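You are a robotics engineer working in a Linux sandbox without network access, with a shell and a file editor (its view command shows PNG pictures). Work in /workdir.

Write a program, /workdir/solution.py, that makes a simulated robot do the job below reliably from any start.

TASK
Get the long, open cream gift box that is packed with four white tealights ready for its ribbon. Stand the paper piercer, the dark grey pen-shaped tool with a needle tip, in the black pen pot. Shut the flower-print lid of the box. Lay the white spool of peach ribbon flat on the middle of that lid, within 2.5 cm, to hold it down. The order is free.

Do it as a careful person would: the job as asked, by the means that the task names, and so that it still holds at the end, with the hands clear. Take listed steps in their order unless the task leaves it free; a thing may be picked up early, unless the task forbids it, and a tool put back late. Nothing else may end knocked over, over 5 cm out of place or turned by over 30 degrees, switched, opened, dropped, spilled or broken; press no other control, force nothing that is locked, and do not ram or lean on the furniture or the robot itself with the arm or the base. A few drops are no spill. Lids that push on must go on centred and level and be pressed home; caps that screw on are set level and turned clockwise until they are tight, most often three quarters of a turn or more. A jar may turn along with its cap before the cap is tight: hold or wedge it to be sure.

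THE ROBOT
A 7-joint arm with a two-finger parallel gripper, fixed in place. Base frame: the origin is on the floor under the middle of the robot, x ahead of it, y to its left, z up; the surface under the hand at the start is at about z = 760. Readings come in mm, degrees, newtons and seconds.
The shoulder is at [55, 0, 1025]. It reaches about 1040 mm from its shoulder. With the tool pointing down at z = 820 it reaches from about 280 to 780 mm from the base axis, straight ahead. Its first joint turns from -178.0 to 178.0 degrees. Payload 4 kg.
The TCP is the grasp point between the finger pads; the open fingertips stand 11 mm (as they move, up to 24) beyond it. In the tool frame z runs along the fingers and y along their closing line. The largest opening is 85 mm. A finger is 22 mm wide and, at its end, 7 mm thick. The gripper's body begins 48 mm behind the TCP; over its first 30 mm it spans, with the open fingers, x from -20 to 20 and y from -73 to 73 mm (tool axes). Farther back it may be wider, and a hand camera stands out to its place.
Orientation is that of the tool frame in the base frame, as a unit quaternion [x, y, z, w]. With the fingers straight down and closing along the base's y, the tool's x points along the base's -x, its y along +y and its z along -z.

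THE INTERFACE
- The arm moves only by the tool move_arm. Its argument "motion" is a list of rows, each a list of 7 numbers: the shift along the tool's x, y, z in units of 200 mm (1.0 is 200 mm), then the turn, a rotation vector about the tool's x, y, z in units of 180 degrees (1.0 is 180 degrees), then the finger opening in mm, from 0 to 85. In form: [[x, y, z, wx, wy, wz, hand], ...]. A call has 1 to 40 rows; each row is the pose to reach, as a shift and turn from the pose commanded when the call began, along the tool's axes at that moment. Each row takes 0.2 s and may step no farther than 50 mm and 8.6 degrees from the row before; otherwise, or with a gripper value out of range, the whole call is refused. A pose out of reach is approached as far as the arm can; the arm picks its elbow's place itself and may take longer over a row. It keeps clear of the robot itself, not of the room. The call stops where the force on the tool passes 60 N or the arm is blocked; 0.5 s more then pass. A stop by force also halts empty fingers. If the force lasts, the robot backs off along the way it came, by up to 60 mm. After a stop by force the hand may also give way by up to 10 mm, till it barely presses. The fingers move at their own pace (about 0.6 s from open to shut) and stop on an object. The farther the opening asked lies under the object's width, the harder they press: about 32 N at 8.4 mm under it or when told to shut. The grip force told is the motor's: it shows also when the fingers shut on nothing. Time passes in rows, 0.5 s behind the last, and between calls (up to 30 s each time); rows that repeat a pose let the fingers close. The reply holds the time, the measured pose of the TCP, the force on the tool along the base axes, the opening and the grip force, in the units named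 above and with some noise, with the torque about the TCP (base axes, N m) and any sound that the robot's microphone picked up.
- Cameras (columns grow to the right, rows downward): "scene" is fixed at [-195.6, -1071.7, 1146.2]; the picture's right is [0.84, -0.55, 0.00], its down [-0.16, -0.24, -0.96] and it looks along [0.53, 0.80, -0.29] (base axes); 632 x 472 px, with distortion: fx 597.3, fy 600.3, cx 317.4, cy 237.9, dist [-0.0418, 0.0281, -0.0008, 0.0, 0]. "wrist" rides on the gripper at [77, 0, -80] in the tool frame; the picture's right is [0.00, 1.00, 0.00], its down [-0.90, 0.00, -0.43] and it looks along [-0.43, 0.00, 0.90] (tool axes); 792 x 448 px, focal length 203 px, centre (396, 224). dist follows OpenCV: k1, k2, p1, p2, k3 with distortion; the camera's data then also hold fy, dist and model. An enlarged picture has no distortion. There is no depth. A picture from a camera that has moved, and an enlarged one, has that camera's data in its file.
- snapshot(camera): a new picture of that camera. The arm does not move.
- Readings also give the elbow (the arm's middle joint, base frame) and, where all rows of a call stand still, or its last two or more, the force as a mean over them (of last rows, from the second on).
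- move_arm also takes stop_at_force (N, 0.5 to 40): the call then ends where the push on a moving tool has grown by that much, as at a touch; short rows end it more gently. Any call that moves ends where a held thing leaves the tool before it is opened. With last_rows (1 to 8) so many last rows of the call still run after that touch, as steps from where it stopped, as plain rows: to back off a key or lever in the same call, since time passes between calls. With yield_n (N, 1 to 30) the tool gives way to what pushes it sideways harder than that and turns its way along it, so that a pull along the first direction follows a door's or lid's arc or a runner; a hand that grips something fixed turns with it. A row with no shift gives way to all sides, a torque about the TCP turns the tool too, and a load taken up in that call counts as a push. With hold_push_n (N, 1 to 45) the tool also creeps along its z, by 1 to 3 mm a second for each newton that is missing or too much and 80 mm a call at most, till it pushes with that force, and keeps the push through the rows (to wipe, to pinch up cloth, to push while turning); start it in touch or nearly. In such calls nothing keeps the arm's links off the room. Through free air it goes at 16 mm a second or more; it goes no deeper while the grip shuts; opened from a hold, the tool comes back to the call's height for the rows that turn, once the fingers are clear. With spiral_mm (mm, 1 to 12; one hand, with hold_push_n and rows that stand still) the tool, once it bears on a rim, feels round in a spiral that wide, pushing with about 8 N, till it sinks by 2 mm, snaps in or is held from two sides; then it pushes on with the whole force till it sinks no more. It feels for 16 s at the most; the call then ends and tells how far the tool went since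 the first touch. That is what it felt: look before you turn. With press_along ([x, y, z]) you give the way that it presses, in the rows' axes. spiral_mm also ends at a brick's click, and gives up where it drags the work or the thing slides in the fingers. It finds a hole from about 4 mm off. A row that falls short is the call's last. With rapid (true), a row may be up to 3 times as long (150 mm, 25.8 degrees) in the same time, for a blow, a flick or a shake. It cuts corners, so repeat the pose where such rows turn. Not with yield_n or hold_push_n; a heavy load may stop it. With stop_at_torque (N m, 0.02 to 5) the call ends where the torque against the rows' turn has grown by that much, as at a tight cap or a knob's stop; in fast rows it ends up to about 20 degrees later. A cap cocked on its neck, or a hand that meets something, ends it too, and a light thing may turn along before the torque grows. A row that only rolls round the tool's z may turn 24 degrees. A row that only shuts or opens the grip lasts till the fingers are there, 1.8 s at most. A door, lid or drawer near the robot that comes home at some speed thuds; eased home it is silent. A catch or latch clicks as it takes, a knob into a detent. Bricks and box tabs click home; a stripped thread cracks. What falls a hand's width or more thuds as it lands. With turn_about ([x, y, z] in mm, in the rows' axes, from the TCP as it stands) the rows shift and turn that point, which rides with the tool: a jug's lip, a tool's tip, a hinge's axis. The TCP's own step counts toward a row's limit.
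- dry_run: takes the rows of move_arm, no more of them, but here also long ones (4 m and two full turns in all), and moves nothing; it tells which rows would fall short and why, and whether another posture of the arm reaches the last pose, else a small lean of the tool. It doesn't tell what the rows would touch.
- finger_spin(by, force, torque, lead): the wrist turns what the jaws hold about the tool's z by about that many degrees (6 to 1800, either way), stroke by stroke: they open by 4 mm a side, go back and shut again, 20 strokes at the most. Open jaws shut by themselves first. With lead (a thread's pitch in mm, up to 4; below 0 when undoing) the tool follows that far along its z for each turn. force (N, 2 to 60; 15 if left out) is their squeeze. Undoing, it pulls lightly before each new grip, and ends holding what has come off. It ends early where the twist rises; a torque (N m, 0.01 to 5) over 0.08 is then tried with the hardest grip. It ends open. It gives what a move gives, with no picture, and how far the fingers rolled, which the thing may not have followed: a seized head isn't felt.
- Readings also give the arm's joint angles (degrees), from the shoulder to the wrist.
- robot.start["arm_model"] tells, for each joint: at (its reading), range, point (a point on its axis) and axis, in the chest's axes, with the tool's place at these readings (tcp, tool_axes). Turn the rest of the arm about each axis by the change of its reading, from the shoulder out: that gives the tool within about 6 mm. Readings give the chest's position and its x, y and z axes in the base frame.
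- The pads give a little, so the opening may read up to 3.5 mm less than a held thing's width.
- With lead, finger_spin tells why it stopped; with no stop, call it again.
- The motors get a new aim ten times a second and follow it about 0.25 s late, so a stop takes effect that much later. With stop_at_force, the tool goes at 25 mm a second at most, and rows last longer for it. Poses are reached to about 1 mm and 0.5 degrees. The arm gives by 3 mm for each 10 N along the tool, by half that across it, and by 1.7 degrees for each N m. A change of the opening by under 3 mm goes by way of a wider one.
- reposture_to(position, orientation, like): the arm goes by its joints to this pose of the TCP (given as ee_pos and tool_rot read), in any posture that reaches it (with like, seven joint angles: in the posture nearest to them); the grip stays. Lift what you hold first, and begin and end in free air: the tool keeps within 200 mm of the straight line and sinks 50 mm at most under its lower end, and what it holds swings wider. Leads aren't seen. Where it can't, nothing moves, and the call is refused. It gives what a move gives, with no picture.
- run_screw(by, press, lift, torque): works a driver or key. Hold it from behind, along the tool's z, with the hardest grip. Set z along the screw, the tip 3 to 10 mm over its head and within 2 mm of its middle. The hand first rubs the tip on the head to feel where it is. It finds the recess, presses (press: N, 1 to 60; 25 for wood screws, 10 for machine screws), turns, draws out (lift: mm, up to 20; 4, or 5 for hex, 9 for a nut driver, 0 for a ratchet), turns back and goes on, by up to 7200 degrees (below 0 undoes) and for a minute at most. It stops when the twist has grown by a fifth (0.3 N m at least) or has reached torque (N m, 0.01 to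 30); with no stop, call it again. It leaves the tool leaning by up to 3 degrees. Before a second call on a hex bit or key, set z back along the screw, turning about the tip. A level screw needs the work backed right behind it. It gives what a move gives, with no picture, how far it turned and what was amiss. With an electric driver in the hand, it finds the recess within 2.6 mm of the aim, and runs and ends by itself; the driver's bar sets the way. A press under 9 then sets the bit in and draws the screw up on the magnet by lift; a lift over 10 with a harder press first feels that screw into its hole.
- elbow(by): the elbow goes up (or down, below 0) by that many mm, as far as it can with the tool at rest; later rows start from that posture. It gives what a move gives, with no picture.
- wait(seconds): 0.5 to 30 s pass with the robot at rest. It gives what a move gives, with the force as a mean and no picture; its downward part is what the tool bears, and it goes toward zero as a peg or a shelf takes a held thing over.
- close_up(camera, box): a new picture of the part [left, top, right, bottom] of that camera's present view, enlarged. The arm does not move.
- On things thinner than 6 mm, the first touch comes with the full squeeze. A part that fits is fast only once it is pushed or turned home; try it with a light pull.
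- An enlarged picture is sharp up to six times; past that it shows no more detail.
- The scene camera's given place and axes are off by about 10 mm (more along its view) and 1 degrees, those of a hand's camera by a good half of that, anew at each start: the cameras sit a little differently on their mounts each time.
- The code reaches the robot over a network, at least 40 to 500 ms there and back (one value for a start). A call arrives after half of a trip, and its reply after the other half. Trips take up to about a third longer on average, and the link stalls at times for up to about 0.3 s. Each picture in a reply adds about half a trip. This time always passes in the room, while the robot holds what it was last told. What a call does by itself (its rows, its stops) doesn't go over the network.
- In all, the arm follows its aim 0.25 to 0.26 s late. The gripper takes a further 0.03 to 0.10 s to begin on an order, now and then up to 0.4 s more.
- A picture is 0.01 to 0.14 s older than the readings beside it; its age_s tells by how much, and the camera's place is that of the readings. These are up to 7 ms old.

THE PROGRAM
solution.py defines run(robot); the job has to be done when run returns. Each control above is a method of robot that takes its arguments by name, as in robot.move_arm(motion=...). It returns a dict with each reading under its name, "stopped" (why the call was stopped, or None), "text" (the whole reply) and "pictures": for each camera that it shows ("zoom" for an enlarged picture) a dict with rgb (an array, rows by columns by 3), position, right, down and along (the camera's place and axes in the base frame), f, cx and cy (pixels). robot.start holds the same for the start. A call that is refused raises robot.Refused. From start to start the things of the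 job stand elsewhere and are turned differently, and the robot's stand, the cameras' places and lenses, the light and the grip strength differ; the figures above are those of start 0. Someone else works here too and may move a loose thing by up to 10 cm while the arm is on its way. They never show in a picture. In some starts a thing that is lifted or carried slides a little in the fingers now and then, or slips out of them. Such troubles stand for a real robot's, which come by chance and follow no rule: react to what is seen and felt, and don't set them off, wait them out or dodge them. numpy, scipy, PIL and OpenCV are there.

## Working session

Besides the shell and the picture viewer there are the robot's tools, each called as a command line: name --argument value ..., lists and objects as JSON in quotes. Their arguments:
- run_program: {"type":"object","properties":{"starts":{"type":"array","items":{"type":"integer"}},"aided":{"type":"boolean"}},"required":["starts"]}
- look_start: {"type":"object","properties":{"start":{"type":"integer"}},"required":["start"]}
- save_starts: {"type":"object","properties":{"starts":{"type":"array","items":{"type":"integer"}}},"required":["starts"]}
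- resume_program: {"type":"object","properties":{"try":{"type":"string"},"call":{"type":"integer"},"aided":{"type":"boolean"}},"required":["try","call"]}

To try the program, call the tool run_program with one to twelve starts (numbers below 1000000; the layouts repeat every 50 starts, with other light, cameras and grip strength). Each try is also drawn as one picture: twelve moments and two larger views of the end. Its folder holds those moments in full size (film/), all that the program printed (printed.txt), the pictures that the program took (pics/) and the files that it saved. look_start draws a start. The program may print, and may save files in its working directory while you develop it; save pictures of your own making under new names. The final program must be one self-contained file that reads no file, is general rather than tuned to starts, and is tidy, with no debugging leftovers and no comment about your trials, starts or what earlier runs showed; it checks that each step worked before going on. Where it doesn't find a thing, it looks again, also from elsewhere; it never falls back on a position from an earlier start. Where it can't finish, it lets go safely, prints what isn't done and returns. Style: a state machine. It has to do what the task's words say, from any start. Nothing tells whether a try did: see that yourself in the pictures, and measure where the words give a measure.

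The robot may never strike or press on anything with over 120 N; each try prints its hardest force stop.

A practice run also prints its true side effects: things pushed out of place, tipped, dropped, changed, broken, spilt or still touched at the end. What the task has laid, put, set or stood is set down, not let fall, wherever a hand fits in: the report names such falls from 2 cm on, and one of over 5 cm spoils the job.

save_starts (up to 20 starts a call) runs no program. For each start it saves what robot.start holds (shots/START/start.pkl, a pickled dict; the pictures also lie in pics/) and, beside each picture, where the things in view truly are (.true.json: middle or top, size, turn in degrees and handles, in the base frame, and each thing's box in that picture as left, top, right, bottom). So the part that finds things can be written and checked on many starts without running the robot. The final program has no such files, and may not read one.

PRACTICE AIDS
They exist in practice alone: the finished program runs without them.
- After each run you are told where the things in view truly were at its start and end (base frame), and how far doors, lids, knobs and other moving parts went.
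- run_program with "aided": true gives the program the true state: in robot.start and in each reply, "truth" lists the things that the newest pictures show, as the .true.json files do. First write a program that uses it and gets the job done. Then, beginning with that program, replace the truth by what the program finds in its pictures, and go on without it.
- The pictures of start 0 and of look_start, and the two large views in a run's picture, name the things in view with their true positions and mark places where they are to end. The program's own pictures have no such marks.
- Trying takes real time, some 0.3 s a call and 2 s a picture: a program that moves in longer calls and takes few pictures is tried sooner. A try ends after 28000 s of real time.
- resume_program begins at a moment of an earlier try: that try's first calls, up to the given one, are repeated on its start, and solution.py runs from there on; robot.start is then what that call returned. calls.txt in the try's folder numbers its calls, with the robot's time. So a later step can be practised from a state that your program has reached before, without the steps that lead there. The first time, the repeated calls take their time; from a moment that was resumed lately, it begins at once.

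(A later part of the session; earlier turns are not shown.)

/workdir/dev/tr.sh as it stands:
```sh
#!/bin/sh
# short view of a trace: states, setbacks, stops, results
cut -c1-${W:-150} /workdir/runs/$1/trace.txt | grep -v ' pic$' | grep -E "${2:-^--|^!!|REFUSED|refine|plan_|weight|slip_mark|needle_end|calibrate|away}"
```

```bash
cd /workdir && ls && wc -l src/*.py && sh dev/tr.sh 037_start25 | head -150
```

```text
dev
pics
runs
shots
solution.py
src
start0
view
  147 src/1_core.py
  210 src/2_arm.py
  177 src/3_eye.py
  347 src/4_find.py
  168 src/5_pot.py
  219 src/6_plan.py
  381 src/7_job.py
 1649 total
-- survey 
      calibrate True 0.6s
      refine <paper pad/pad [368.1, -718.9, 760.0] h44.2 L0.72> 0.1s
      refine <pen pot/pot_rim [187.5, -579.5, 754.5] h0.0 L0.63> 0.1s
-- shut_lid 
      refine <gift box/open_box [374.8, -603.4, 760.5] h55.2 L0.71> 0.2s
      refine <gift box/shut_box [426.5, -707.7, 748.3] h79.7 L0.50> 0.2s
      calibrate True 0.4s
      refine <gift box/open_box [374.0, -603.6, 764.7] h55.7 L0.76> 0.2s
-- check_lid 
      refine <gift box/open_box [397.6, -598.1, 761.7] h148.8 L0.18> 0.1s
      refine <gift box/shut_box [374.5, -604.6, 763.2] h55.8 L0.74> 0.1s
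-- measure_pot 
      refine <pen pot/pot_rim [188.4, -580.6, 759.5] h0.0 L0.59> 0.0s
      refine <pen pot/pot_rim [188.4, -580.4, 758.4] h0.0 L0.42> 0.1s
      plan_insertions [<tilt 60 needle [200.0, -580.0, 801.0] lean 6 head -0 room 7.9> <tilt 60 needle [200.0, -580.0, 801.0] lean 6 head -10 room 7.3
-- find_piercer 
      refine <paper piercer/piercer [162.6, -410.7, 770.8] h25.0 L0.00> 0.1s
      refine <paper piercer/piercer [460.0, -651.8, 767.4] h86.9 L0.61> 0.1s
      needle_end [0.000 86.916] 0.0s
      refine <paper piercer/piercer [479.1, -621.8, 766.3] h33.7 L0.58> 0.1s
      refine <paper piercer/piercer [461.4, -647.6, 766.0] h80.2 L0.63> 0.1s
      needle_end [0.000 260.215] 0.0s
      refine <paper piercer/piercer [671.1, -222.3, 760.7] h45.2 L0.54> 0.1s
      refine <paper piercer/piercer [481.8, -620.1, 766.0] h29.4 L0.60> 0.1s
!! SETBACK the paper piercer was not found
-- recover 
-- measure_pot 
-- find_piercer 
      refine <paper piercer/piercer [304.1, -923.8, 768.9] h-8.5 L0.47> 0.1s
      refine <paper piercer/piercer [396.6, -718.0, 761.1] h71.7 L0.85> 0.1s
      needle_end [0.020 71.679] 0.0s
      refine <paper piercer/piercer [672.7, -220.4, 760.6] h44.8 L0.58> 0.1s
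      refine <paper piercer/piercer [694.4, -199.4, 759.4] h45.4 L0.49> 0.1s
      refine <paper piercer/piercer [341.6, -790.3, 764.4] h188.5 L0.54> 0.1s
      refine <paper piercer/piercer [461.2, -650.3, 765.3] h84.0 L0.62> 0.1s
      needle_end [-0.000 83.962] 0.0s
!! SETBACK the paper piercer was not found
-- recover 
-- measure_pot 
-- find_piercer 
      refine <paper piercer/piercer [679.1, -214.4, 761.6] h45.5 L0.50> 0.1s
      refine <paper piercer/piercer [143.2, -744.2, 757.6] h45.0 L0.39> 0.1s
      refine <paper piercer/piercer [677.8, -215.0, 762.0] h44.7 L0.55> 0.1s
      refine <paper piercer/piercer [593.6, -786.6, 762.7] h46.2 L0.70> 0.1s
      needle_end [0.005 46.211] 0.0s
      refine <paper piercer/piercer [283.1, -916.7, 767.6] h148.4 L0.42> 0.1s
      refine <paper piercer/piercer [477.7, -622.7, 766.8] h37.1 L0.56> 0.1s
!! SETBACK the paper piercer was not found
-- recover 
-- measure_pot 
-- find_piercer 
      refine <paper piercer/piercer [302.5, -921.1, 771.9] h170.5 L0.47> 0.1s
      refine <paper piercer/piercer [341.1, -790.4, 764.5] h188.4 L0.54> 0.1s
      refine <paper piercer/piercer [460.4, -651.2, 766.6] h85.3 L0.62> 0.1s
      needle_end [-0.001 85.253] 0.0s
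      refine <paper piercer/piercer [665.2, -715.9, 762.1] h44.3 L0.72> 0.1s
      needle_end [0.011 224.291] 0.0s
      refine <paper piercer/piercer [672.1, -221.8, 759.9] h45.6 L0.44> 0.1s
      refine <paper piercer/piercer [396.7, -718.7, 759.9] h71.8 L0.85> 0.1s
      needle_end [0.019 71.754] 0.0s
-- shift_piercer 
      plan_top_grip [[396.8, -718.5, 791.5] ..] 0.0s
      plan_staging <paper piercer/piercer [377.6, -402.4, 760.0] h225.0 L0.00> 0.5s
      refine <paper piercer/piercer [396.4, -715.6, 765.0] h72.1 L0.94> 0.0s
-- find_piercer 
      refine <paper piercer/piercer [373.6, -403.7, 754.9] h40.5 L0.87> 0.1s
      needle_end [0.079 220.546] 0.0s
-- take_piercer 
      refine <paper piercer/piercer [371.7, -404.2, 760.0] h220.4 L0.92> 0.0s
      slip_mark 54 0.0s
      slip_mark 51 0.0s
      slip_mark 55 0.0s
-- stand_piercer 
      refine <pen pot/pot_rim [186.0, -579.7, 760.0] h0.0 L0.54> 0.0s
      refine <pen pot/pot_rim [186.0, -579.5, 760.0] h0.0 L0.40> 0.0s
-- check_pot 
      refine <pen pot/pot_rim [188.2, -579.5, 756.9] h0.0 L0.57> 0.0s
      refine <paper piercer/piercer [243.7, -650.9, 735.9] h44.5 L0.48> 0.1s
-- find_spool 
      refine <paper pad/pad [372.8, -720.4, 760.0] h44.0 L0.51> 0.1s
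      refine <ribbon spool/spool [502.9, -658.2, 765.4] h0.0 L0.79> 0.1s
-- take_spool 
      away_from_pad None 0.0s
      plan_spool_grip SpoolGrip(heading=300, tilt=15) 0.1s
      refine <ribbon spool/spool [502.4, -658.0, 765.0] h0.0 L0.94> 0.0s
      weight 0.400 0.0s
-- bring_spool 
-- lay_spool <gift box/shut_box [374.6, -605.0, 765.0] h55.6 L0.72>
      plan_laying SpoolGrip(heading=260, tilt=15) 0.0s
-- check_spool 
      refine <ribbon spool/spool [375.1, -604.1, 785.4] h0.0 L0.91> 0.1s
      refine <gift box/box_ends [374.6, -604.7, 762.9] h55.8 L0.68> 0.1s
```

```bash
cd /workdir && cat src/1_core.py src/2_arm.py
```

```text
"""Get the tealight gift box ready for its ribbon.

A state machine shuts the lid, stands the paper piercer in the pen pot and lays
the ribbon spool on the lid. Things are found with the hand camera, looked at
again right before they are touched, and every step is checked afterwards.
Lengths are in mm, angles in degrees, forces in N.
"""
from collections import Counter
from contextlib import suppress
from dataclasses import dataclass, replace
from functools import lru_cache
from itertools import combinations, product

import cv2
import numpy as np
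from scipy import ndimage, optimize
from scipy.spatial.transform import Rotation

UP = np.array([0.0, 0.0, 1.0])
TABLE = 760.0
CLUTTER_HEIGHT = 45.0               # of the things that lie about on the table
OPEN = 85.0
WRIST_TURN = 145.0                  # either way from the plain posture, whatever the elbow does

BOX_LENGTH, BOX_WIDTH, BOX_HEIGHT = 162.0, 40.0, 20.0
TEALIGHT_RADIUS, TEALIGHT_PITCH, TEALIGHT_TOP = 18.0, 38.2, 16.0
SPOOL_RADIUS, SPOOL_HOLE, SPOOL_HEIGHT = 41.5, 10.0, 13.0
PIERCER_LENGTH, BARREL_LENGTH, PIERCER_RADIUS = 133.0, 111.0, 5.0
POT_RADIUS, POT_HEIGHT, POT_FLOOR, PENS_HEIGHT = 40.0, 98.0, 4.0, 180.0
PAD_LENGTH, PAD_WIDTH, PAD_HEIGHT = 433.0, 279.0, 5.0

BACK_HOLD = 22.0                    # from the piercer's back end to the pinch, past its rounded tail
OVER_PENS = PENS_HEIGHT + 8         # the needle's height before it goes down
NEEDLE_GAP = 44.0                   # the most that it may be left over the pot's floor
PEN_CLEARANCE = 7.0                 # a leaning pen slips at a light touch
ROUND_PIERCER = 24.0                # the opening with which the fingers go down round it
LET_GO = 15.0                       # the opening that frees it between the pens
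ON_SPOOL = 72.0                     # the opening asked to hold the spool


class Setback(Exception):
    """A step did not go as planned; the state machine looks again and retries."""


# --------------------------------------------------------------------------
# Geometry
# --------------------------------------------------------------------------

def norm(vector):
    return np.linalg.norm(vector, axis=-1)


def wrap(angle):
    return (angle + 180.0) % 360.0 - 180.0


def bearing(vector):
    return float(np.degrees(np.arctan2(vector[1], vector[0])))


def level(heading):
    """The horizontal unit vector of that heading."""
    return np.array([np.cos(np.radians(heading)), np.sin(np.radians(heading)), 0.0])


def at_height(point, z):
    return np.array([point[0], point[1], z], float)


def apart(a, b):
    """Horizontal distance."""
    return norm(np.asarray(a)[..., :2] - np.asarray(b)[..., :2])


def turn(axis, angle):
    return cv2.Rodrigues(np.asarray(axis, float) * np.radians(angle))[0]


def angle_between(a, b):
    return np.degrees(np.arccos(np.clip((np.trace(a.T @ b) - 1) / 2, -1, 1)))


def attitude(heading, tilt=0.0):
    """Tool axes with the camera on the side of `heading` and the fingers leaning that way."""
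    return turn(UP, heading) @ turn([0, 1, 0], -tilt) @ np.diag([1.0, -1.0, -1.0])


def ring(centre, radius):
    return centre + radius * np.array([level(heading) for heading in range(0, 360, 30)])


def grid(centre, half, cell):
    """Points of a level square grid, indexed [row along y, column along x]."""
    steps = np.arange(-half, half + cell / 2, cell)
    x, y = np.meshgrid(steps, steps)
    return np.dstack([x, y, np.zeros_like(x)]) + centre


# --------------------------------------------------------------------------
# The hand's shape, in tool axes
# --------------------------------------------------------------------------

def finger_reach(opening):
    """How far the fingertips stand beyond the TCP; their links swing as they close."""
    return np.sqrt(57.2 ** 2 - (opening / 2 - 5.1) ** 2) - 32.7


def fingertip_pose(point, axes, opening, edge=0.0):
    """The TCP's place that brings the fingertips, `edge` along their width, to that point."""
    return point - axes @ [edge, 0.0, finger_reach(opening)]


def bar(start, end, half_thickness, half_width, spacing):
    """Points on the faces of a bar that runs between two (y, z) places."""
    start, end = np.array([0, *start], float), np.array([0, *end], float)
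    along = end - start
    across = np.cross([1.0, 0, 0], along) / norm(along)
    sizes = (norm(along), 2 * half_thickness, 2 * half_width)
    a, b, c = np.meshgrid(*(np.linspace(-1, 1, int(size / spacing) + 2) for size in sizes))
    on_face = np.max(np.abs([a, b, c]), axis=0) == 1
    return (start + np.outer((a[on_face] + 1) / 2, along)
            + np.outer(b[on_face] * half_thickness, across)
            + np.outer(c[on_face] * half_width, [1, 0, 0]))


@lru_cache(maxsize=None)
def hand_parts(opening):
    """Surface points of the pads, finger links and palm, one array for each convex part."""
    gap, tip = opening / 2, finger_reach(opening)
    crank = np.array([57.0, -64.0]) + np.array([4.0, -22.0]) * opening / OPEN
    finger = [bar((gap + 3.5, tip), (gap + 3.5, tip - 38), 3.5, 11, 5),
              bar((gap + 10.5, tip - 6), (gap + 10.5, tip - 38), 3.5, 11, 5),
              bar((gap + 2, tip - 44), (gap + 32, tip - 46), 7, 13, 6),
              bar((gap + 25, tip - 47), crank, 7, 13, 7),
              bar((gap + 7, tip - 45), (13, -77), 7, 19, 8)]
    return finger + [part * [1, -1, 1] for part in finger] + [bar((0, -48), (0, -95), 40, 20, 9)]


@lru_cache(maxsize=None)
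def hand_points(opening):
    return np.vstack(hand_parts(opening))


# Spheres (x, y, z, radius) round the hand, its camera and the wrist.
HAND_SPHERES = np.array([(0, 45, -50, 32), (0, -45, -50, 32), (0, 0, -70, 40), (77, 0, -95, 28),
                         (0, 0, -125, 58), (45, 0, -150, 48), (0, 0, -200, 50), (0, 0, -255, 52),
                         (0, 0, -310, 58)], float)


# --------------------------------------------------------------------------
# The arm
# --------------------------------------------------------------------------

class Arm:
    """Moves the tool by absolute poses, in easy postures and clear of the pen pot."""

    def __init__(self, robot):
        self.robot = robot
        self.reading = robot.start
        model = robot.start["arm_model"]
        points = np.array(model["point"])
        self.shoulder = at_height(points[0], points[1][2]) + robot.start["chest position"]
        self.upper_arm = norm(points[3] - points[1])
        self.forearm = norm(points[5] - points[3])
        self.hand_length = norm(model["tcp"] - points[5])
        self.opening = OPEN
        self.load = np.zeros((0, 4))
        self.pot = None
        self.position, self.axes = self.measured
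        self.arrivals = 0

    @property
    def measured(self):
        return (np.array(self.reading["ee_pos"], float),
                Rotation.from_quat(self.reading["tool_rot"]).as_matrix())

    @property
    def pose(self):
        return self.position, self.axes

    @property
    def width(self):
        return self.reading["width"]

    @property
    def holding(self):
        return self.width > self.opening + 6

    def outward(self, point):
        return bearing(point - self.shoulder)

    def works_at(self, point):
        """Whether that place on the table is neither too near, too far nor behind the robot."""
        return 230 < apart(point, self.shoulder) < 960 and -135 < self.outward(point) < 90

    def posture(self, position, axes):
        """Joint angles, elbow and wrist with the elbow on top; None out of reach."""
        wrist = position - self.hand_length * axes[:, 2]
        span = wrist - self.shoulder
        cosine = ((span @ span - self.upper_arm ** 2 - self.forearm ** 2)
                  / (2 * self.upper_arm * self.forearm))
        if abs(cosine) > 1:
            return None
        bend = np.arccos(cosine)
        lean = np.arccos(span[2] / norm(span)) - np.arctan2(
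            self.forearm * np.sin(bend), self.upper_arm + self.forearm * cosine)
        swing = np.arctan2(span[1], span[0])
        out = np.array([np.cos(swing), np.sin(swing), 0.0])
        side = np.array([-out[1], out[0], 0.0])
        ahead = out * np.sin(lean + bend) + UP * np.cos(lean + bend)
        under = out * np.cos(lean + bend) - UP * np.sin(lean + bend)
        x, y, z = axes.T
        twist = np.arctan2(-z @ side, z @ under)
        hinge = side * np.cos(twist) + under * np.sin(twist)
        joints = [swing, lean, 0.0, bend, twist, np.arccos(np.clip(z @ ahead, -1, 1)),
                  np.arctan2(x @ hinge, -y @ hinge)]
        return np.degrees(joints), wrist - self.forearm * ahead, wrist

    def strain(self, position, axes):
        """How awkward a pose is for the joints; infinite near a limit or a singularity."""
        posture = self.posture(position, axes)
        if posture is None:
            return np.inf
        bend, twist, flex, roll = posture[0][3:]
        if not (16 <= bend <= 132 and 18 <= flex <= 112 and abs(twist) <= 115 and abs(roll) <= 172):
            return np.inf
        return ((twist / 90) ** 2 + (roll / 120) ** 2 + ((flex - 65) / 70) ** 2
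                + ((bend - 75) / 80) ** 2)

    def pot_gap(self, position, axes, opening=None):
        """The room between the arm, with what it holds, and the pens; a pot not yet found may be anywhere."""
        side = (self.opening if opening is None else opening) / 2 + 6
        spheres = np.vstack([HAND_SPHERES, self.load, (0, side, 5, 22), (0, -side, 5, 22)])
        centres, radii = spheres[:, :3] @ axes.T + position, spheres[:, 3]
        posture = self.posture(position, axes)
        if posture is not None:
            centres = np.vstack([centres, np.linspace(posture[2], posture[1], 5)])
            radii = np.append(radii, np.linspace(60, 110, 5))
        beside = 0 if self.pot is None else np.maximum(apart(centres, self.pot) - POT_RADIUS - 8, 0)
        above = np.maximum(centres[:, 2] - TABLE - PENS_HEIGHT, 0)
        return np.min(np.hypot(beside, above) - radii)

    def effort(self, poses, opening, least_gap=8.0):
        """The worst strain of those poses, and more the nearer one of them comes to the pot."""
        worst = max(self.strain(*pose) for pose in poses)
        if worst == np.inf:
            return worst
        gap = min(self.pot_gap(*pose, opening) for pose in poses)
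        return worst + (max(55 - gap, 0) / 15) ** 2 if gap >= least_gap else np.inf

    def within_reach(self, position, axes):
        """That place, drawn toward the shoulder as far as the outstretched arm needs."""
        span = position - self.hand_length * axes[:, 2] - self.shoulder
        longest = 0.985 * (self.upper_arm + self.forearm)
        excess = norm(span[:2]) - np.sqrt(max(longest ** 2 - span[2] ** 2, 0))
        return position - level(bearing(span)) * max(excess, 0)

    def leg(self, start, end, step, swing=7.0, curved=False):
        """Poses from start to end. The hand turns the way round that spares its last joint."""
        (p0, a0), (p1, a1) = start, end
        out0, out1 = self.outward(p0), self.outward(p1)
        spin = (wrap(bearing(a1[:, 1]) + 90 - out1) - wrap(bearing(a0[:, 1]) + 90 - out0)
                + wrap(out1 - out0))
        if angle_between(a0, a1) < 20:
            spin = wrap(spin)
        rest = Rotation.from_matrix(a0.T @ turn(UP, -spin) @ a1).as_rotvec(degrees=True)
        length = norm(p1 - p0) * (1.3 if curved else 1.0)
        count = int(np.ceil(max(length / step, (abs(spin) + norm(rest)) / swing, 1e-3)))
        poses = []
        for share in np.arange(1, count + 1) / count:
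            position = p0 + (p1 - p0) * share
            axes = turn(UP, spin * share) @ a0 @ turn(rest, share)
            if curved and share < 1:
                radius = np.interp(share, [0, 1], [apart(p0, self.shoulder), apart(p1, self.shoulder)])
                round_base = self.shoulder + level(out0 + wrap(out1 - out0) * share) * radius
                position = self.within_reach(at_height(round_base, position[2]), axes)
            poses.append((position, axes))
        return poses

    def note(self, reading, aim):
        """Take in a reply, keep track of the commanded pose, and tell whether the aim was reached."""
        self.reading = reading
        position, axes = self.measured
        arrived = (not reading["stopped"] and norm(position - aim[0]) < 6
                   and angle_between(axes, aim[1]) < 2)
        self.arrivals = self.arrivals + 1 if arrived else 0
        trust = max(1 / (self.arrivals + 1), 0.25)
        error = Rotation.from_matrix(aim[1].T @ axes).as_rotvec(degrees=True)
        self.position = aim[0] + (position - aim[0]) * trust
        self.axes = aim[1] @ turn(error, trust)
        return arrived

    def follow(self, poses, **guards):
        """Run through the poses; tell whether the last one was reached."""
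        for first in range(0, len(poses), 40):
            part = poses[first:first + 40]
            rows = [[*(self.axes.T @ (position - self.position) / 200),
                     *(Rotation.from_matrix(self.axes.T @ axes).as_rotvec() / np.pi), self.opening]
                    for position, axes in part]
            if not self.note(self.robot.move_arm(motion=np.array(rows).tolist(), **guards), part[-1]):
                return False
        return True

    def move(self, position, axes=None, step=20.0, **guards):
        """Go in a straight line; tell whether the tool got there."""
        return self.follow(self.leg(self.pose, (position, self.axes if axes is None else axes), step), **guards)

    def touch(self, position, axes=None, force=3.0, step=2.5):
        """Go slowly toward that place; tell whether something stopped the tool on the way."""
        return not self.move(position, axes, step, stop_at_force=force)

    def fingers(self, opening):
        self.opening = opening
        self.follow([self.pose] * 3)
        return self.width

    def weight(self):
        """The downward pull on the tool at rest."""
        return -self.robot.wait(seconds=1.5)["force"][2]

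    def route(self, start, end, height=0.0, step=35.0):
        """Up, across and down: the lowest way from that height on that clears the pot."""
        wanted = min(60.0, self.pot_gap(*start) - 3, self.pot_gap(*end) - 3)
        lowest = max(height, min(start[0][2], end[0][2]))
        for z in np.arange(lowest, max(lowest, TABLE + 380) + 1, 35):
            over_start, over_end = ((self.within_reach(at_height(p, max(p[2], z)), a), a)
                                    for p, a in (start, end))
            poses = self.leg(over_start, over_end, step, curved=True)
            if over_start[0][2] > start[0][2]:
                poses = self.leg(start, over_start, step) + poses
            if over_end[0][2] > end[0][2]:
                poses += self.leg(over_end, end, step)
            if min(self.pot_gap(*pose) for pose in poses) >= wanted:
                break
        return poses

    def travel(self, position, axes, height=TABLE + 95):
        """Take the empty hand through free air to that pose; if it sticks, by way of the plain posture."""
        if not self.follow(self.route(self.pose, (position, axes), height)):
            self.unwind()
            if not self.follow(self.route(self.pose, (position, axes), height)):
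                raise Setback("the arm did not get to its aim")

    def carry(self, poses):
        if not (self.follow(poses) and self.holding):
            raise Setback("the arm did not get to its aim" if self.holding else "what was held slipped out")

    def unwind(self):
        """Rise, and take the plain posture: elbow on top, camera facing away from the base."""
        out = self.outward(self.position)
        position, axes = at_height(self.shoulder + level(out) * 450, TABLE + 310), attitude(out, 10)
        if not self.follow(self.route(self.pose, (position, axes), TABLE + 160)):
            self.move(self.within_reach(at_height(self.position, position[2]), self.axes))
        with suppress(self.robot.Refused):
            self.note(self.robot.reposture_to(
                position=position.tolist(), orientation=Rotation.from_matrix(axes).as_quat().tolist(),
                like=self.posture(position, axes)[0].tolist()), (position, axes))
```

```bash
cd /workdir && cat src/3_eye.py src/4_find.py
```

```text
# --------------------------------------------------------------------------
# The hand camera
# --------------------------------------------------------------------------

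def camera_axes(picture):
    axes = np.column_stack([picture["right"], picture["down"], picture["along"]])
    return Rotation.from_matrix(axes).as_matrix()


class View:
    """A picture in which the table is white, with its camera's place and the hand masked out."""

    def __init__(self, eye, picture, opening, held=()):
        self.eye = eye
        self.given_place, self.given_axes = np.array(picture["position"], float), camera_axes(picture)
        self.focal, self.centre = picture["f"], np.array([picture["cx"], picture["cy"]]) - 0.5
        rgb = picture["rgb"].astype(np.float32)
        self.clear = np.ones(rgb.shape[:2], np.uint8)
        place, axes = eye.mount
        for part in [*hand_parts(round(opening)), *held]:
            seen = (part - place) @ axes
            seen = seen[seen[:, 2] > 12]
            if len(seen) > 2:
                outline = cv2.convexHull((seen[:, :2] / seen[:, 2:] * self.focal + self.centre).astype(np.int32))
                cv2.fillConvexPoly(self.clear, outline, 0)
                cv2.polylines(self.clear, [outline], True, 0, int(self.focal * eye.doubt) + 1)
        pixels = rgb[self.clear > 0] if self.clear.any() else rgb.reshape(-1, 3)
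        light = pixels.mean(axis=1)
        low, high = np.percentile(light, [60, 92])
        self.colour = rgb / np.maximum(np.median(pixels[(light >= low) & (light <= high)], axis=0), 1)
        self.grey = self.colour.mean(axis=2)

    @property
    def place(self):
        return self.given_place + self.given_axes @ self.eye.shift

    @property
    def axes(self):
        return self.given_axes @ self.eye.twist

    def project(self, points):
        seen = (points - self.place) @ self.axes
        return seen[..., :2] / np.maximum(seen[..., 2:], 1e-3) * self.focal + self.centre

    def sample(self, image, points):
        """That image's values at the points, and which of the points are in sight."""
        pixels = np.clip(self.project(points), -9, 9999).astype(np.float32)
        shape = pixels.shape[:-1]
        pixels = pixels.reshape(-1, shape[-1], 2)
        values = cv2.remap(image, pixels, None, cv2.INTER_LINEAR, borderMode=cv2.BORDER_REPLICATE)
        seen = cv2.remap(self.clear, pixels, None, cv2.INTER_NEAREST)
        return values.reshape(shape + image.shape[2:]), seen.reshape(shape) > 0

    def blurred(self, image, point, size):
        """That image without details finer than `size` at the distance of the point."""
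        depth = max((point - self.place) @ self.axes[:, 2], 50)
        return cv2.GaussianBlur(image, (0, 0), max(0.4 * size * self.focal / depth, 0.3))


class Eye:
    """Aims the hand camera, takes enlarged pictures and learns how the camera sits on its mount."""

    def __init__(self, robot, arm):
        self.robot, self.arm = robot, arm
        picture = robot.start["pictures"]["wrist"]
        self.focal = picture["f"]
        self.centre = np.array([picture["cx"], picture["cy"]])
        self.size = np.array(picture["rgb"].shape[1::-1])
        position, axes = arm.measured
        self.given_mount = (axes.T @ (picture["position"] - position), axes.T @ camera_axes(picture))
        self.shift, self.twist = np.zeros(3), np.eye(3)
        self.doubt = 0.12
        self.matches = []

    @property
    def mount(self):
        """The camera's place and axes in the tool's axes."""
        place, axes = self.given_mount
        return place + axes @ self.shift, axes @ self.twist

    def enlarged(self, box, held=()):
        reply = self.robot.close_up(camera="wrist", box=[int(round(edge)) for edge in box])
        return View(self, reply["pictures"]["zoom"], min(self.arm.width, OPEN), held)

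    def picture(self, points, held=()):
        """An enlarged picture, from where the hand is, of the part that holds those points."""
        place, axes = self.mount
        seen = ((points - self.arm.position) @ self.arm.axes - place) @ axes
        pixels = seen[:, :2] / np.maximum(seen[:, 2:], 1.0) * self.focal + self.centre
        low, high = np.clip(pixels.min(axis=0), 0, self.size), np.clip(pixels.max(axis=0), 0, self.size)
        size = self.size * max(np.max((high - low) / self.size), 1 / 6)
        corner = np.clip((low + high - size) / 2, 0, self.size - size)
        return self.enlarged([*corner, *(corner + size)], held)

    def aim(self, target, place, turned=None):
        """The easiest (cost, position, axes) that has the camera at `place`, the target in plain sight."""
        mount_place, mount_axes = self.mount
        out, best = self.arm.outward(place), (np.inf, None, None)
        for offset, tilt in product(range(-120, 121, 20) if turned is None else [turned], range(-10, 51, 6)):
            axes = attitude(out + offset, tilt)
            position = place - axes @ mount_place
            across, down, ahead = (target - place) @ axes @ mount_axes
            if ahead <= 0 or abs(across) > 0.9 * ahead or not -0.55 * ahead < down < 0.0:
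                continue
            cost = self.arm.strain(position, axes) + (6 * (down / ahead + 0.28)) ** 2 + (across / ahead) ** 2
            if cost < best[0] and self.arm.pot_gap(position, axes) > 25:
                best = (cost, position, axes)
        return best

    def look(self, target, offset, half, turned=None):
        """A picture of `half` round the target from that offset, or from nearby where the arm needs it."""
        inward = -level(self.arm.outward(target))
        for rise, retreat in sorted(product((0, 40, 80, 120), (0, 30, 60, 100, 150, 200, -40, -80)),
                                    key=lambda change: change[0] + abs(change[1])):
            _, position, axes = self.aim(target, target + offset + UP * rise + inward * retreat, turned)
            if position is not None:
                self.arm.travel(position, axes)
                return self.picture(ring(target, half))
        raise Setback("no place from which to look")

    def look_around(self, target, half, height=210.0):
        """Three pictures from above, far enough apart to tell heights."""
        out = self.arm.outward(target)
        too_far = max(apart(target, self.arm.shoulder) - 720, 0)
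        middle = UP * height - level(out) * (15 + too_far)
        return [self.look(target, middle + level(out + side) * 45, half) for side in (180, 60, -60)]

    def overview(self, heading, radius=470.0):
        """A picture from high up of the whole depth of the table in that direction."""
        axes = attitude(heading, 22)
        place = at_height(self.arm.shoulder + level(heading) * radius, TABLE + 500)
        self.arm.travel(place - axes @ self.mount[0], axes, TABLE + 240)
        return self.enlarged(np.tile(self.size, 2) * [0.18, 0.0, 0.82, 0.64])

    def landmarks(self, view, centre):
        """Distinct spots round that centre: their places on the table, descriptors and sight rays."""
        points = grid(at_height(centre, TABLE + 5), 210, 0.6)
        grey, seen = view.sample(view.blurred(view.grey, centre, 0.6), points)
        keys, descriptors = cv2.SIFT_create(1500, contrastThreshold=0.02).detectAndCompute(
            np.clip(grey * 200, 0, 255).astype(np.uint8), cv2.erode(seen.astype(np.uint8), np.ones((9, 9))))
        places = points[0, 0] + 0.6 * np.array([(key.pt[0] - 0.25, key.pt[1] - 0.25, 0) for key in keys]).reshape(-1, 3)
        return places, descriptors, (places - view.place) @ view.axes

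    def calibrate(self, views, centre):
        """Adjust the camera's seat until the rays toward the same spots meet; tell whether they do."""
        marked = [(view, *self.landmarks(view, centre)) for view in views]
        for pair in combinations([entry for entry in marked if len(entry[1]) > 10], 2):
            (_, places_a, descriptors_a, _), (_, places_b, descriptors_b, _) = pair
            found = [(best.queryIdx, best.trainIdx)
                     for best, second in cv2.BFMatcher().knnMatch(descriptors_a, descriptors_b, k=2)
                     if best.distance < 0.7 * second.distance
                     and apart(places_a[best.queryIdx], places_b[best.trainIdx]) < 45]
            for indices in found[::len(found) // 120 + 1]:
                self.matches.append([np.column_stack([view.given_axes, view.given_place, rays[index]])
                                     for (view, _, _, rays), index in zip(pair, indices)])
        if len(self.matches) < 60:
            return False
        matches = np.array(self.matches)
        axes, places, rays = matches[..., :3], matches[..., 3], matches[..., 4]

        def misses(seat):
            starts = places + axes @ seat[:3]
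            ways = np.einsum("...ij,...j->...i", axes, rays @ turn(seat[3:], 1).T)
            across = np.cross(ways[:, 0], ways[:, 1])
            return np.sum((starts[:, 1] - starts[:, 0]) * across, axis=1) / norm(across)

        seat, prior = np.zeros(6), np.diag([0.02] * 3 + [2.0] * 3)
        for tolerance in np.geomspace(4, 0.3, 12):
            miss = misses(seat)
            slopes = np.column_stack([(misses(seat + step) - miss) / 1e-3 for step in np.eye(6) * 1e-3])
            weighted = slopes.T / (1 + (miss / tolerance) ** 2)
            seat -= np.linalg.solve(weighted @ slopes + prior, weighted @ miss + prior @ seat)
        self.shift, self.twist = seat[:3], turn(seat[3:], 1)
        self.doubt = 0.04
        return np.median(abs(misses(seat))) < 0.8


# --------------------------------------------------------------------------
# Finding things by their looks
# --------------------------------------------------------------------------

@dataclass(frozen=True)
class Look:
    """How a thing looks from above: a pattern of brightness on a level plane."""
    name: str
    paint: object       # brightness at (along, across); NaN where it does not matter
    half: tuple         # half the pattern's length and width
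    height: float       # of the plane over the thing's foot
    mix: tuple          # the weights of red, green and blue in the brightness
    enough: float       # the least likeness, seen from near, that tells the thing
    afar: object = None     # another look that serves better from far off

    @property
    def round(self):
        return self.half[0] == self.half[1]

    def image(self, view, point, cell):
        return view.blurred(np.clip(view.colour @ np.float32(self.mix), -0.5, 1.5), point, cell)


@dataclass
class Sighting:
    """A thing's place: the middle of its foot, and the heading of its length."""
    look: Look
    foot: np.ndarray
    heading: float
    likeness: float = 0.0

    def offsets(self, points):
        """Those points along, across and over the thing."""
        return (points - self.foot) @ turn(UP, self.heading)


def paint_open_box(along, across):
    nearest = (np.clip(np.floor(along / TEALIGHT_PITCH), -2, 1) + 0.5) * TEALIGHT_PITCH
    outside = np.maximum(abs(along) - BOX_LENGTH / 2, abs(across) - BOX_WIDTH / 2)
    return np.select([np.hypot(along - nearest, across) < TEALIGHT_RADIUS, outside < -1, outside < 7],
                     [0.78, 0.25, 0.72], np.nan)


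def paint_shut_box(along, across):
    outside = np.maximum(abs(along) - BOX_LENGTH / 2, abs(across) - BOX_WIDTH / 2)
    return np.select([outside < 0, outside < 8], [1.0, 0.62], np.nan)


def paint_box_ends(along, across):
    return np.where(abs(along) > SPOOL_RADIUS + 12, paint_shut_box(along, across), np.nan)


def paint_spool(along, across):
    radius = np.hypot(along, across)
    return np.select([radius < SPOOL_HOLE, radius < 18, radius < 35, radius < SPOOL_RADIUS, radius < 47],
                     [0.35, 0.96, np.nan, 0.96, 0.68], np.nan)


def paint_piercer(along, across):
    """Its barrel alone, which looks much the same from both ends; the dark section's length depends on the side."""
    radius = np.interp(abs(along), [0, 40, 51, BARREL_LENGTH / 2], [PIERCER_RADIUS] * 2 + [4, 2])
    outside = np.hypot(np.maximum(abs(along) - BARREL_LENGTH / 2, 0), np.maximum(abs(across) - radius, 0))
    barrel = np.select([abs(along) < 23, abs(along) > 40], [0.38, 0.7], np.nan)
    halo = np.interp(abs(along), [30, BARREL_LENGTH / 2], [0.56, 0.68])
    return np.select([outside == 0, outside < 9], [barrel, 0.92 - (0.92 - halo) * np.exp(-outside / 6)], np.nan)


def paint_pot_foot(along, across):
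    radius = np.hypot(along, across)
    return np.select([radius < POT_RADIUS + 1, radius < 55], [0.22, 0.75], np.nan)


def paint_pot_rim(along, across):
    radius = np.hypot(along, across)
    return np.select([radius < 37, radius < POT_RADIUS + 1, radius < 46], [np.nan, 0.3, 0.8], np.nan)


def paint_pad(along, across):
    outside = np.maximum(abs(along) - PAD_LENGTH / 2, abs(across) - PAD_WIDTH / 2)
    return np.select([outside < -16, outside < 0, outside < 16], [np.nan, 0.9, -0.1], np.nan)


GREY, CREAM, RED, LAVENDER = (1 / 3, 1 / 3, 1 / 3), (1, 1, -1), (1, 0, 0), (0, -18, 18)
OPEN_BOX = Look("gift box", paint_open_box, (90, 28), TEALIGHT_TOP, GREY, 0.6)
SHUT_BOX = Look("gift box", paint_shut_box, (90, 29), BOX_HEIGHT, CREAM, 0.5)
BOX_ENDS = Look("gift box", paint_box_ends, (90, 29), BOX_HEIGHT, CREAM, 0.5)
SPOOL = Look("ribbon spool", paint_spool, (48, 48), SPOOL_HEIGHT, RED, 0.35)
PIERCER = Look("paper piercer", paint_piercer, (66, 15), PIERCER_RADIUS, RED, 0.6)
POT_FOOT = Look("pen pot", paint_pot_foot, (56, 56), 4.0, GREY, 0.6)
POT_RIM = Look("pen pot", paint_pot_rim, (47, 47), POT_HEIGHT - 2, GREY, 0.27, POT_FOOT)
PAD = Look("paper pad", paint_pad, (233, 156), PAD_HEIGHT, LAVENDER, 0.3)


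@lru_cache(maxsize=None)
def pattern(look, cell, heading=0.0):
    """The look's brightness on a square grid, and which cells matter."""
    points = grid(np.zeros(3), cell * np.ceil(np.hypot(*look.half) / cell), cell) @ turn(UP, heading)
    nudges = product(np.linspace(-0.7, 0.7, 4) * cell, repeat=2)
    shades = np.mean([look.paint(points[..., 0] + a, points[..., 1] + b) for a, b in nudges], axis=0)
    return points, np.nan_to_num(shades).astype(np.float32), np.isfinite(shades)


def concordance(shades, mean, square, product_mean):
    """1 where a picture, given by its moments, has the pattern's shape, contrast and brightness."""
    spread = shades.var() + square - mean ** 2 + 0.1 * (mean - shades.mean()) ** 2
    return 2 * (product_mean - mean * shades.mean()) / spread


def pattern_fits(look, views, points, cell):
    """For each heading, how well the views show the look round each point."""
    centre = points.mean(axis=(0, 1))
    maps = [view.sample(look.image(view, centre, cell), points) for view in views]
    for heading in [0.0] if look.round else np.arange(0.0, 180.0, 5.0):
        _, shades, matters = pattern(look, cell, heading)
        weights = matters.astype(np.float32) / matters.sum()
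        total, witnesses = 0.0, 0.05
        for image, seen in maps:
            in_sight, *moments = (
                cv2.filter2D(layer, -1, kernel, borderType=cv2.BORDER_CONSTANT)
                for layer, kernel in ((seen.astype(np.float32), weights), (image, weights),
                                      (image ** 2, weights), (image, weights * shades)))
            total += (in_sight > 0.9) * concordance(shades[matters], *moments)
            witnesses += in_sight > 0.9
        yield heading, total / witnesses


def dark_bar_fits(views, points, cell):
    """For each heading, how clearly a dark grey bar shows that has paler sides and, unlike a shadow, paler ends."""
    centre = points.mean(axis=(0, 1))
    maps = [view.sample(view.blurred(view.colour, centre, cell), points) for view in views]
    witnesses = sum(seen for _, seen in maps)
    colour = sum(image * seen[..., None] for image, seen in maps) / np.float32(witnesses.clip(1)[..., None])
    grey, brightest = colour.mean(axis=2), colour.max(axis=2)
    in_sight = ndimage.binary_erosion(witnesses, iterations=round(20 / cell))
    for heading in np.arange(0.0, 180.0, 5.0):
        offsets = (grid(np.zeros(3), cell * np.ceil(54 / cell), cell) @ turn(UP, heading))[..., :2]

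        def patch(image, middle, half):
            inside = np.all(abs(offsets - middle) < half, axis=2)
            return cv2.filter2D(image, -1, np.float32(inside / inside.sum()), borderType=cv2.BORDER_CONSTANT)

        around = [patch(grey, side * np.array(middle), half)
                  for side, (middle, half) in product((-1, 1), [((0, 10), (21, 3)), ((47, 0), (5, 3))])]
        yield heading, 2 * (np.min(around, axis=0) - patch(brightest, (0, 0), (21, 3.5))) * in_sight


def search(look, views, centre, half, cell, count=1):
    """Rough sightings within `half` of the centre, the likeliest first."""
    points = grid(centre + UP * look.height, half + look.half[0], cell)
    best, headings = np.zeros((2, *points.shape[:2]))
    fits = dark_bar_fits(views, points, cell) if look is PIERCER else pattern_fits(look, views, points, cell)
    for heading, fit in fits:
        headings[fit > best] = heading
        best = np.maximum(best, fit)
    sightings = []
    for _ in range(count):
        peak = np.unravel_index(best.argmax(), best.shape)
        sightings.append(Sighting(look, points[peak] - UP * look.height, headings[peak], best[peak]))
        best[apart(points, points[peak]) < look.half[0]] = 0
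    return sightings


def refine(rough, views, cell=1.0):
    """The place near a rough sighting that fits all views best; its likeness is the worst view's.

    One view cannot tell the height, which then stays as it is.
    """
    look = rough.look
    points, shades, matters = pattern(look, cell)
    points, shades = points[matters] + UP * look.height, shades[matters]
    images = [look.image(view, rough.foot, cell) for view in views]
    free = np.eye(4)[[True, True, len(views) > 1, not look.round]]

    def likenesses(change):
        *shift, spin = change @ free
        placed = points @ turn(UP, rough.heading + spin).T + rough.foot + shift
        for view, image in zip(views, images):
            values, seen = view.sample(image, placed)
            values, wanted = values[seen], shades[seen]
            yield (concordance(wanted, values.mean(), np.mean(values ** 2), np.mean(values * wanted))
                   if seen.mean() > 0.6 else 0.0)

    change = np.zeros(len(free))
    for reach in (3.0, 1.0):
        simplex = change + reach * np.vstack([np.zeros(len(free)), np.eye(len(free))])
        change = optimize.minimize(lambda c: -sum(likenesses(c)), change, method="Nelder-Mead", options=dict(
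            initial_simplex=simplex, xatol=0.05, fatol=1e-3, maxfev=200)).x
    *shift, spin = change @ free
    return Sighting(look, rough.foot + shift, rough.heading + spin, min(likenesses(change)))


def needle_evidence(views, barrel, heading):
    """How clearly a thin line runs on from the barrel's end in that direction."""
    along, across = np.meshgrid(BARREL_LENGTH / 2 + np.arange(3, 17, 0.25), np.arange(-7, 7.1, 0.25))
    points = (barrel.foot + UP * PIERCER_RADIUS + along[..., None] * level(heading)
              + across[..., None] * level(heading + 90))
    evidence = []
    for view in views:
        grey, seen = view.sample(view.grey, points)
        ridge = np.median(abs(grey[5:-5] - (grey[:-10] + grey[10:]) / 2), axis=1)
        on_axis = abs(across[5:-5, 0]) < 2.5
        evidence.append((ridge[on_axis].max() - ridge[~on_axis].max()) * seen.all())
    return np.mean(evidence)


def lid_evidence(views, box, heading):
    """How much of the lid's cream card stands over the box's long edge in that direction."""
    along, rise = np.meshgrid(np.arange(-70, 71, 2.0), np.arange(8, 36, 2.0))
    points = (box.foot + level(heading) * BOX_WIDTH / 2 + along[..., None] * level(heading + 90)
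              + UP * BOX_HEIGHT + rise[..., None] * (UP + 0.25 * level(heading)))
    evidence = []
    for view in views:
        colour, seen = view.sample(view.colour, points)
        evidence.append(np.mean((colour[..., 0] - colour[..., 2]) / colour.mean(axis=2).clip(0.2) * seen))
    return np.mean(evidence)


def ribbon_share(views, spool):
    """How much of the spool's top is covered by loose ribbon, which spoils its look."""
    points = grid(spool.foot + UP * SPOOL_HEIGHT, SPOOL_RADIUS, 1.5)
    on_top = apart(points, spool.foot) < SPOOL_RADIUS
    colours = [cv2.cvtColor(view.sample(view.colour, points)[0], cv2.COLOR_RGB2HSV)[on_top] for view in views]
    hue, saturation, value = np.vstack(colours).T
    return np.mean((abs(hue - 25) < 10) & (saturation > 0.2) & (value > 0.5))


def slip_mark(view, axis, across):
    """Along the held piercer's axis from the fingers outward, the index at which its dark section ends."""
    grey, _ = view.sample(view.grey, axis[:, None] + np.multiply.outer(np.arange(-2, 2.1, 0.5), across))
    profile = ndimage.median_filter(np.median(grey, axis=1), 5)
    return int(np.argmax(profile > 1.3 * np.median(profile[:20]) + 0.04))


class TableMap:
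    """Which parts of the table are bare: plain, pale and hardly tinted in at least one of the views."""

    def __init__(self, views, centre, half, cell, tint):
        self.cell = cell
        self.points = grid(at_height(centre, TABLE + 3), half, cell)
        self.bare = np.zeros(self.points.shape[:2], bool)
        for view in views:
            colour, seen = view.sample(view.blurred(view.colour, centre, 6.0), self.points)
            grey = colour.mean(axis=2)
            slope = np.hypot(*np.gradient(grey, cell)) / grey.clip(0.1)
            plain = (slope < 0.014) & (grey > 0.6) & (np.ptp(colour, axis=2) < tint * grey)
            self.bare |= ndimage.binary_erosion(seen & plain)
        self.distances = None

    def mark(self, bare=False, taken=False):
        """Correct the map by what is known, and measure its distances."""
        speck = cv2.getStructuringElement(cv2.MORPH_ELLIPSE, (2 * int(7 / self.cell) + 1,) * 2)
        free = ndimage.binary_opening((self.bare | bare) & np.logical_not(taken), speck)
        self.distances = (ndimage.distance_transform_edt(free) - ndimage.distance_transform_edt(~free)) * self.cell

    def room(self, points):
        """How far the points are from the nearest thing or edge; below zero within a thing or its shadow."""
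        cells = np.rint((points - self.points[0, 0])[..., :2] / self.cell).astype(int).clip(0, len(self.bare) - 1)
        return self.distances[cells[..., 1], cells[..., 0]]

    def crowding(self, points, margin=0.0):
        """How deep those points reach into things; the lower a point, the more it counts."""
        lowness = np.clip((TABLE + CLUTTER_HEIGHT - points[:, 2]) / (CLUTTER_HEIGHT - 15), 0, 1)
        return np.max(np.maximum(margin - self.room(points), 0) * lowness)


def beyond_pad(pad, points):
    """How far the points lie outside the pad's edge; below zero on the pad."""
    beyond = abs(pad.offsets(points)[..., :2]) - [PAD_LENGTH / 2, PAD_WIDTH / 2]
    return norm(beyond.clip(0)) + beyond.max(axis=-1).clip(None, 0)


def beside_piercer(piercer, points):
    """How far the points lie from the piercer's axis."""
    along, across = np.moveaxis(abs(piercer.offsets(points)[..., :2]), -1, 0)
    return np.hypot((along - PIERCER_LENGTH / 2).clip(0), across)


class Scout:
    """Surveys the table and finds things on it, wherever they have got to."""

    def __init__(self, arm, eye):
        self.arm, self.eye = arm, eye
        self.surveys = 0
        self.overviews = []
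        self.area = None
        self.pad = None
        self.places = {}
        self.misleads = []

    def survey(self):
        """Picture the table from high up; later surveys sweep wider and from other places."""
        wider = 17.5 * min(self.surveys, 2)
        self.surveys += 1
        headings = np.arange(-95 - wider, 11 + wider, 35)
        self.arm.unwind()
        if self.arm.outward(self.arm.position) > headings.mean():
            headings = headings[::-1]
        self.overviews = [self.eye.overview(heading) for heading in headings]
        rim = self.arm.shoulder + 950 * np.array([level(heading) for heading in headings])
        low, high = rim.min(axis=0), rim.max(axis=0)
        self.area = at_height((low + high) / 2, TABLE + 3), np.max(high - low) / 2 + 100

    def likeliest(self, looks, views, centre, half, count=3):
        """Places within reach at which the views suggest the thing; those that have misled come later."""
        found = [sighting for look in looks for sighting in search(look.afar or look, views, centre, half, 2.5, 20)
                 if sighting.likeness > 0.6 * look.enough and self.arm.works_at(sighting.foot)]
        found.sort(key=lambda s: -s.likeness * 0.75 ** sum(apart(s.foot, place) < 40 for place in self.misleads))
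        return [sighting.foot for sighting in found[:count]]

    def leads(self, looks):
        """Places at which to look: where the thing was, round about there, then all over the table."""
        place = self.places.get(looks[0].name)
        if place is None:
            yield from self.likeliest(looks, self.overviews, *self.area)
        else:
            yield place
            inward = -level(self.arm.outward(place))
            wide = self.eye.look(place, UP * 420 + inward * 80, 320)
            yield from self.likeliest(looks, [wide], at_height(place, TABLE + 3), 240, 2)
        self.survey()
        yield from self.likeliest(looks, self.overviews, *self.area)

    def locate(self, *looks, half=115.0, confirm=lambda sighting, views: True):
        """A close sighting of a thing that has one of those looks, and the views that show it."""
        for place in self.leads(looks):
            self.misleads.append(place)
            with suppress(Setback):
                views = self.eye.look_around(place + UP * looks[0].height, half)
                found = max((refine(search(look, views, place, 40, 2.0)[0], views) for look in looks),
                            key=lambda sighting: sighting.likeness - sighting.look.enough)
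                if found.likeness >= found.look.enough and confirm(found, views):
                    self.places[found.look.name], self.misleads = found.foot, []
                    return found, views
        raise Setback(f"the {looks[0].name} was not found")

    def find_pad(self, near):
        view = self.eye.overview(self.arm.outward(near))
        self.pad = refine(search(PAD, [view], at_height(near, TABLE), 250, 5.0)[0], [view], 2.0)

    def settled(self, sighting, slack):
        """That sighting, set on the table or the pad unless it is more than `slack` above them."""
        ground = TABLE + PAD_HEIGHT * (beyond_pad(self.pad, sighting.foot) < 0)
        if sighting.foot[2] > ground + slack:
            return sighting
        return replace(sighting, foot=at_height(sighting.foot, ground))
```

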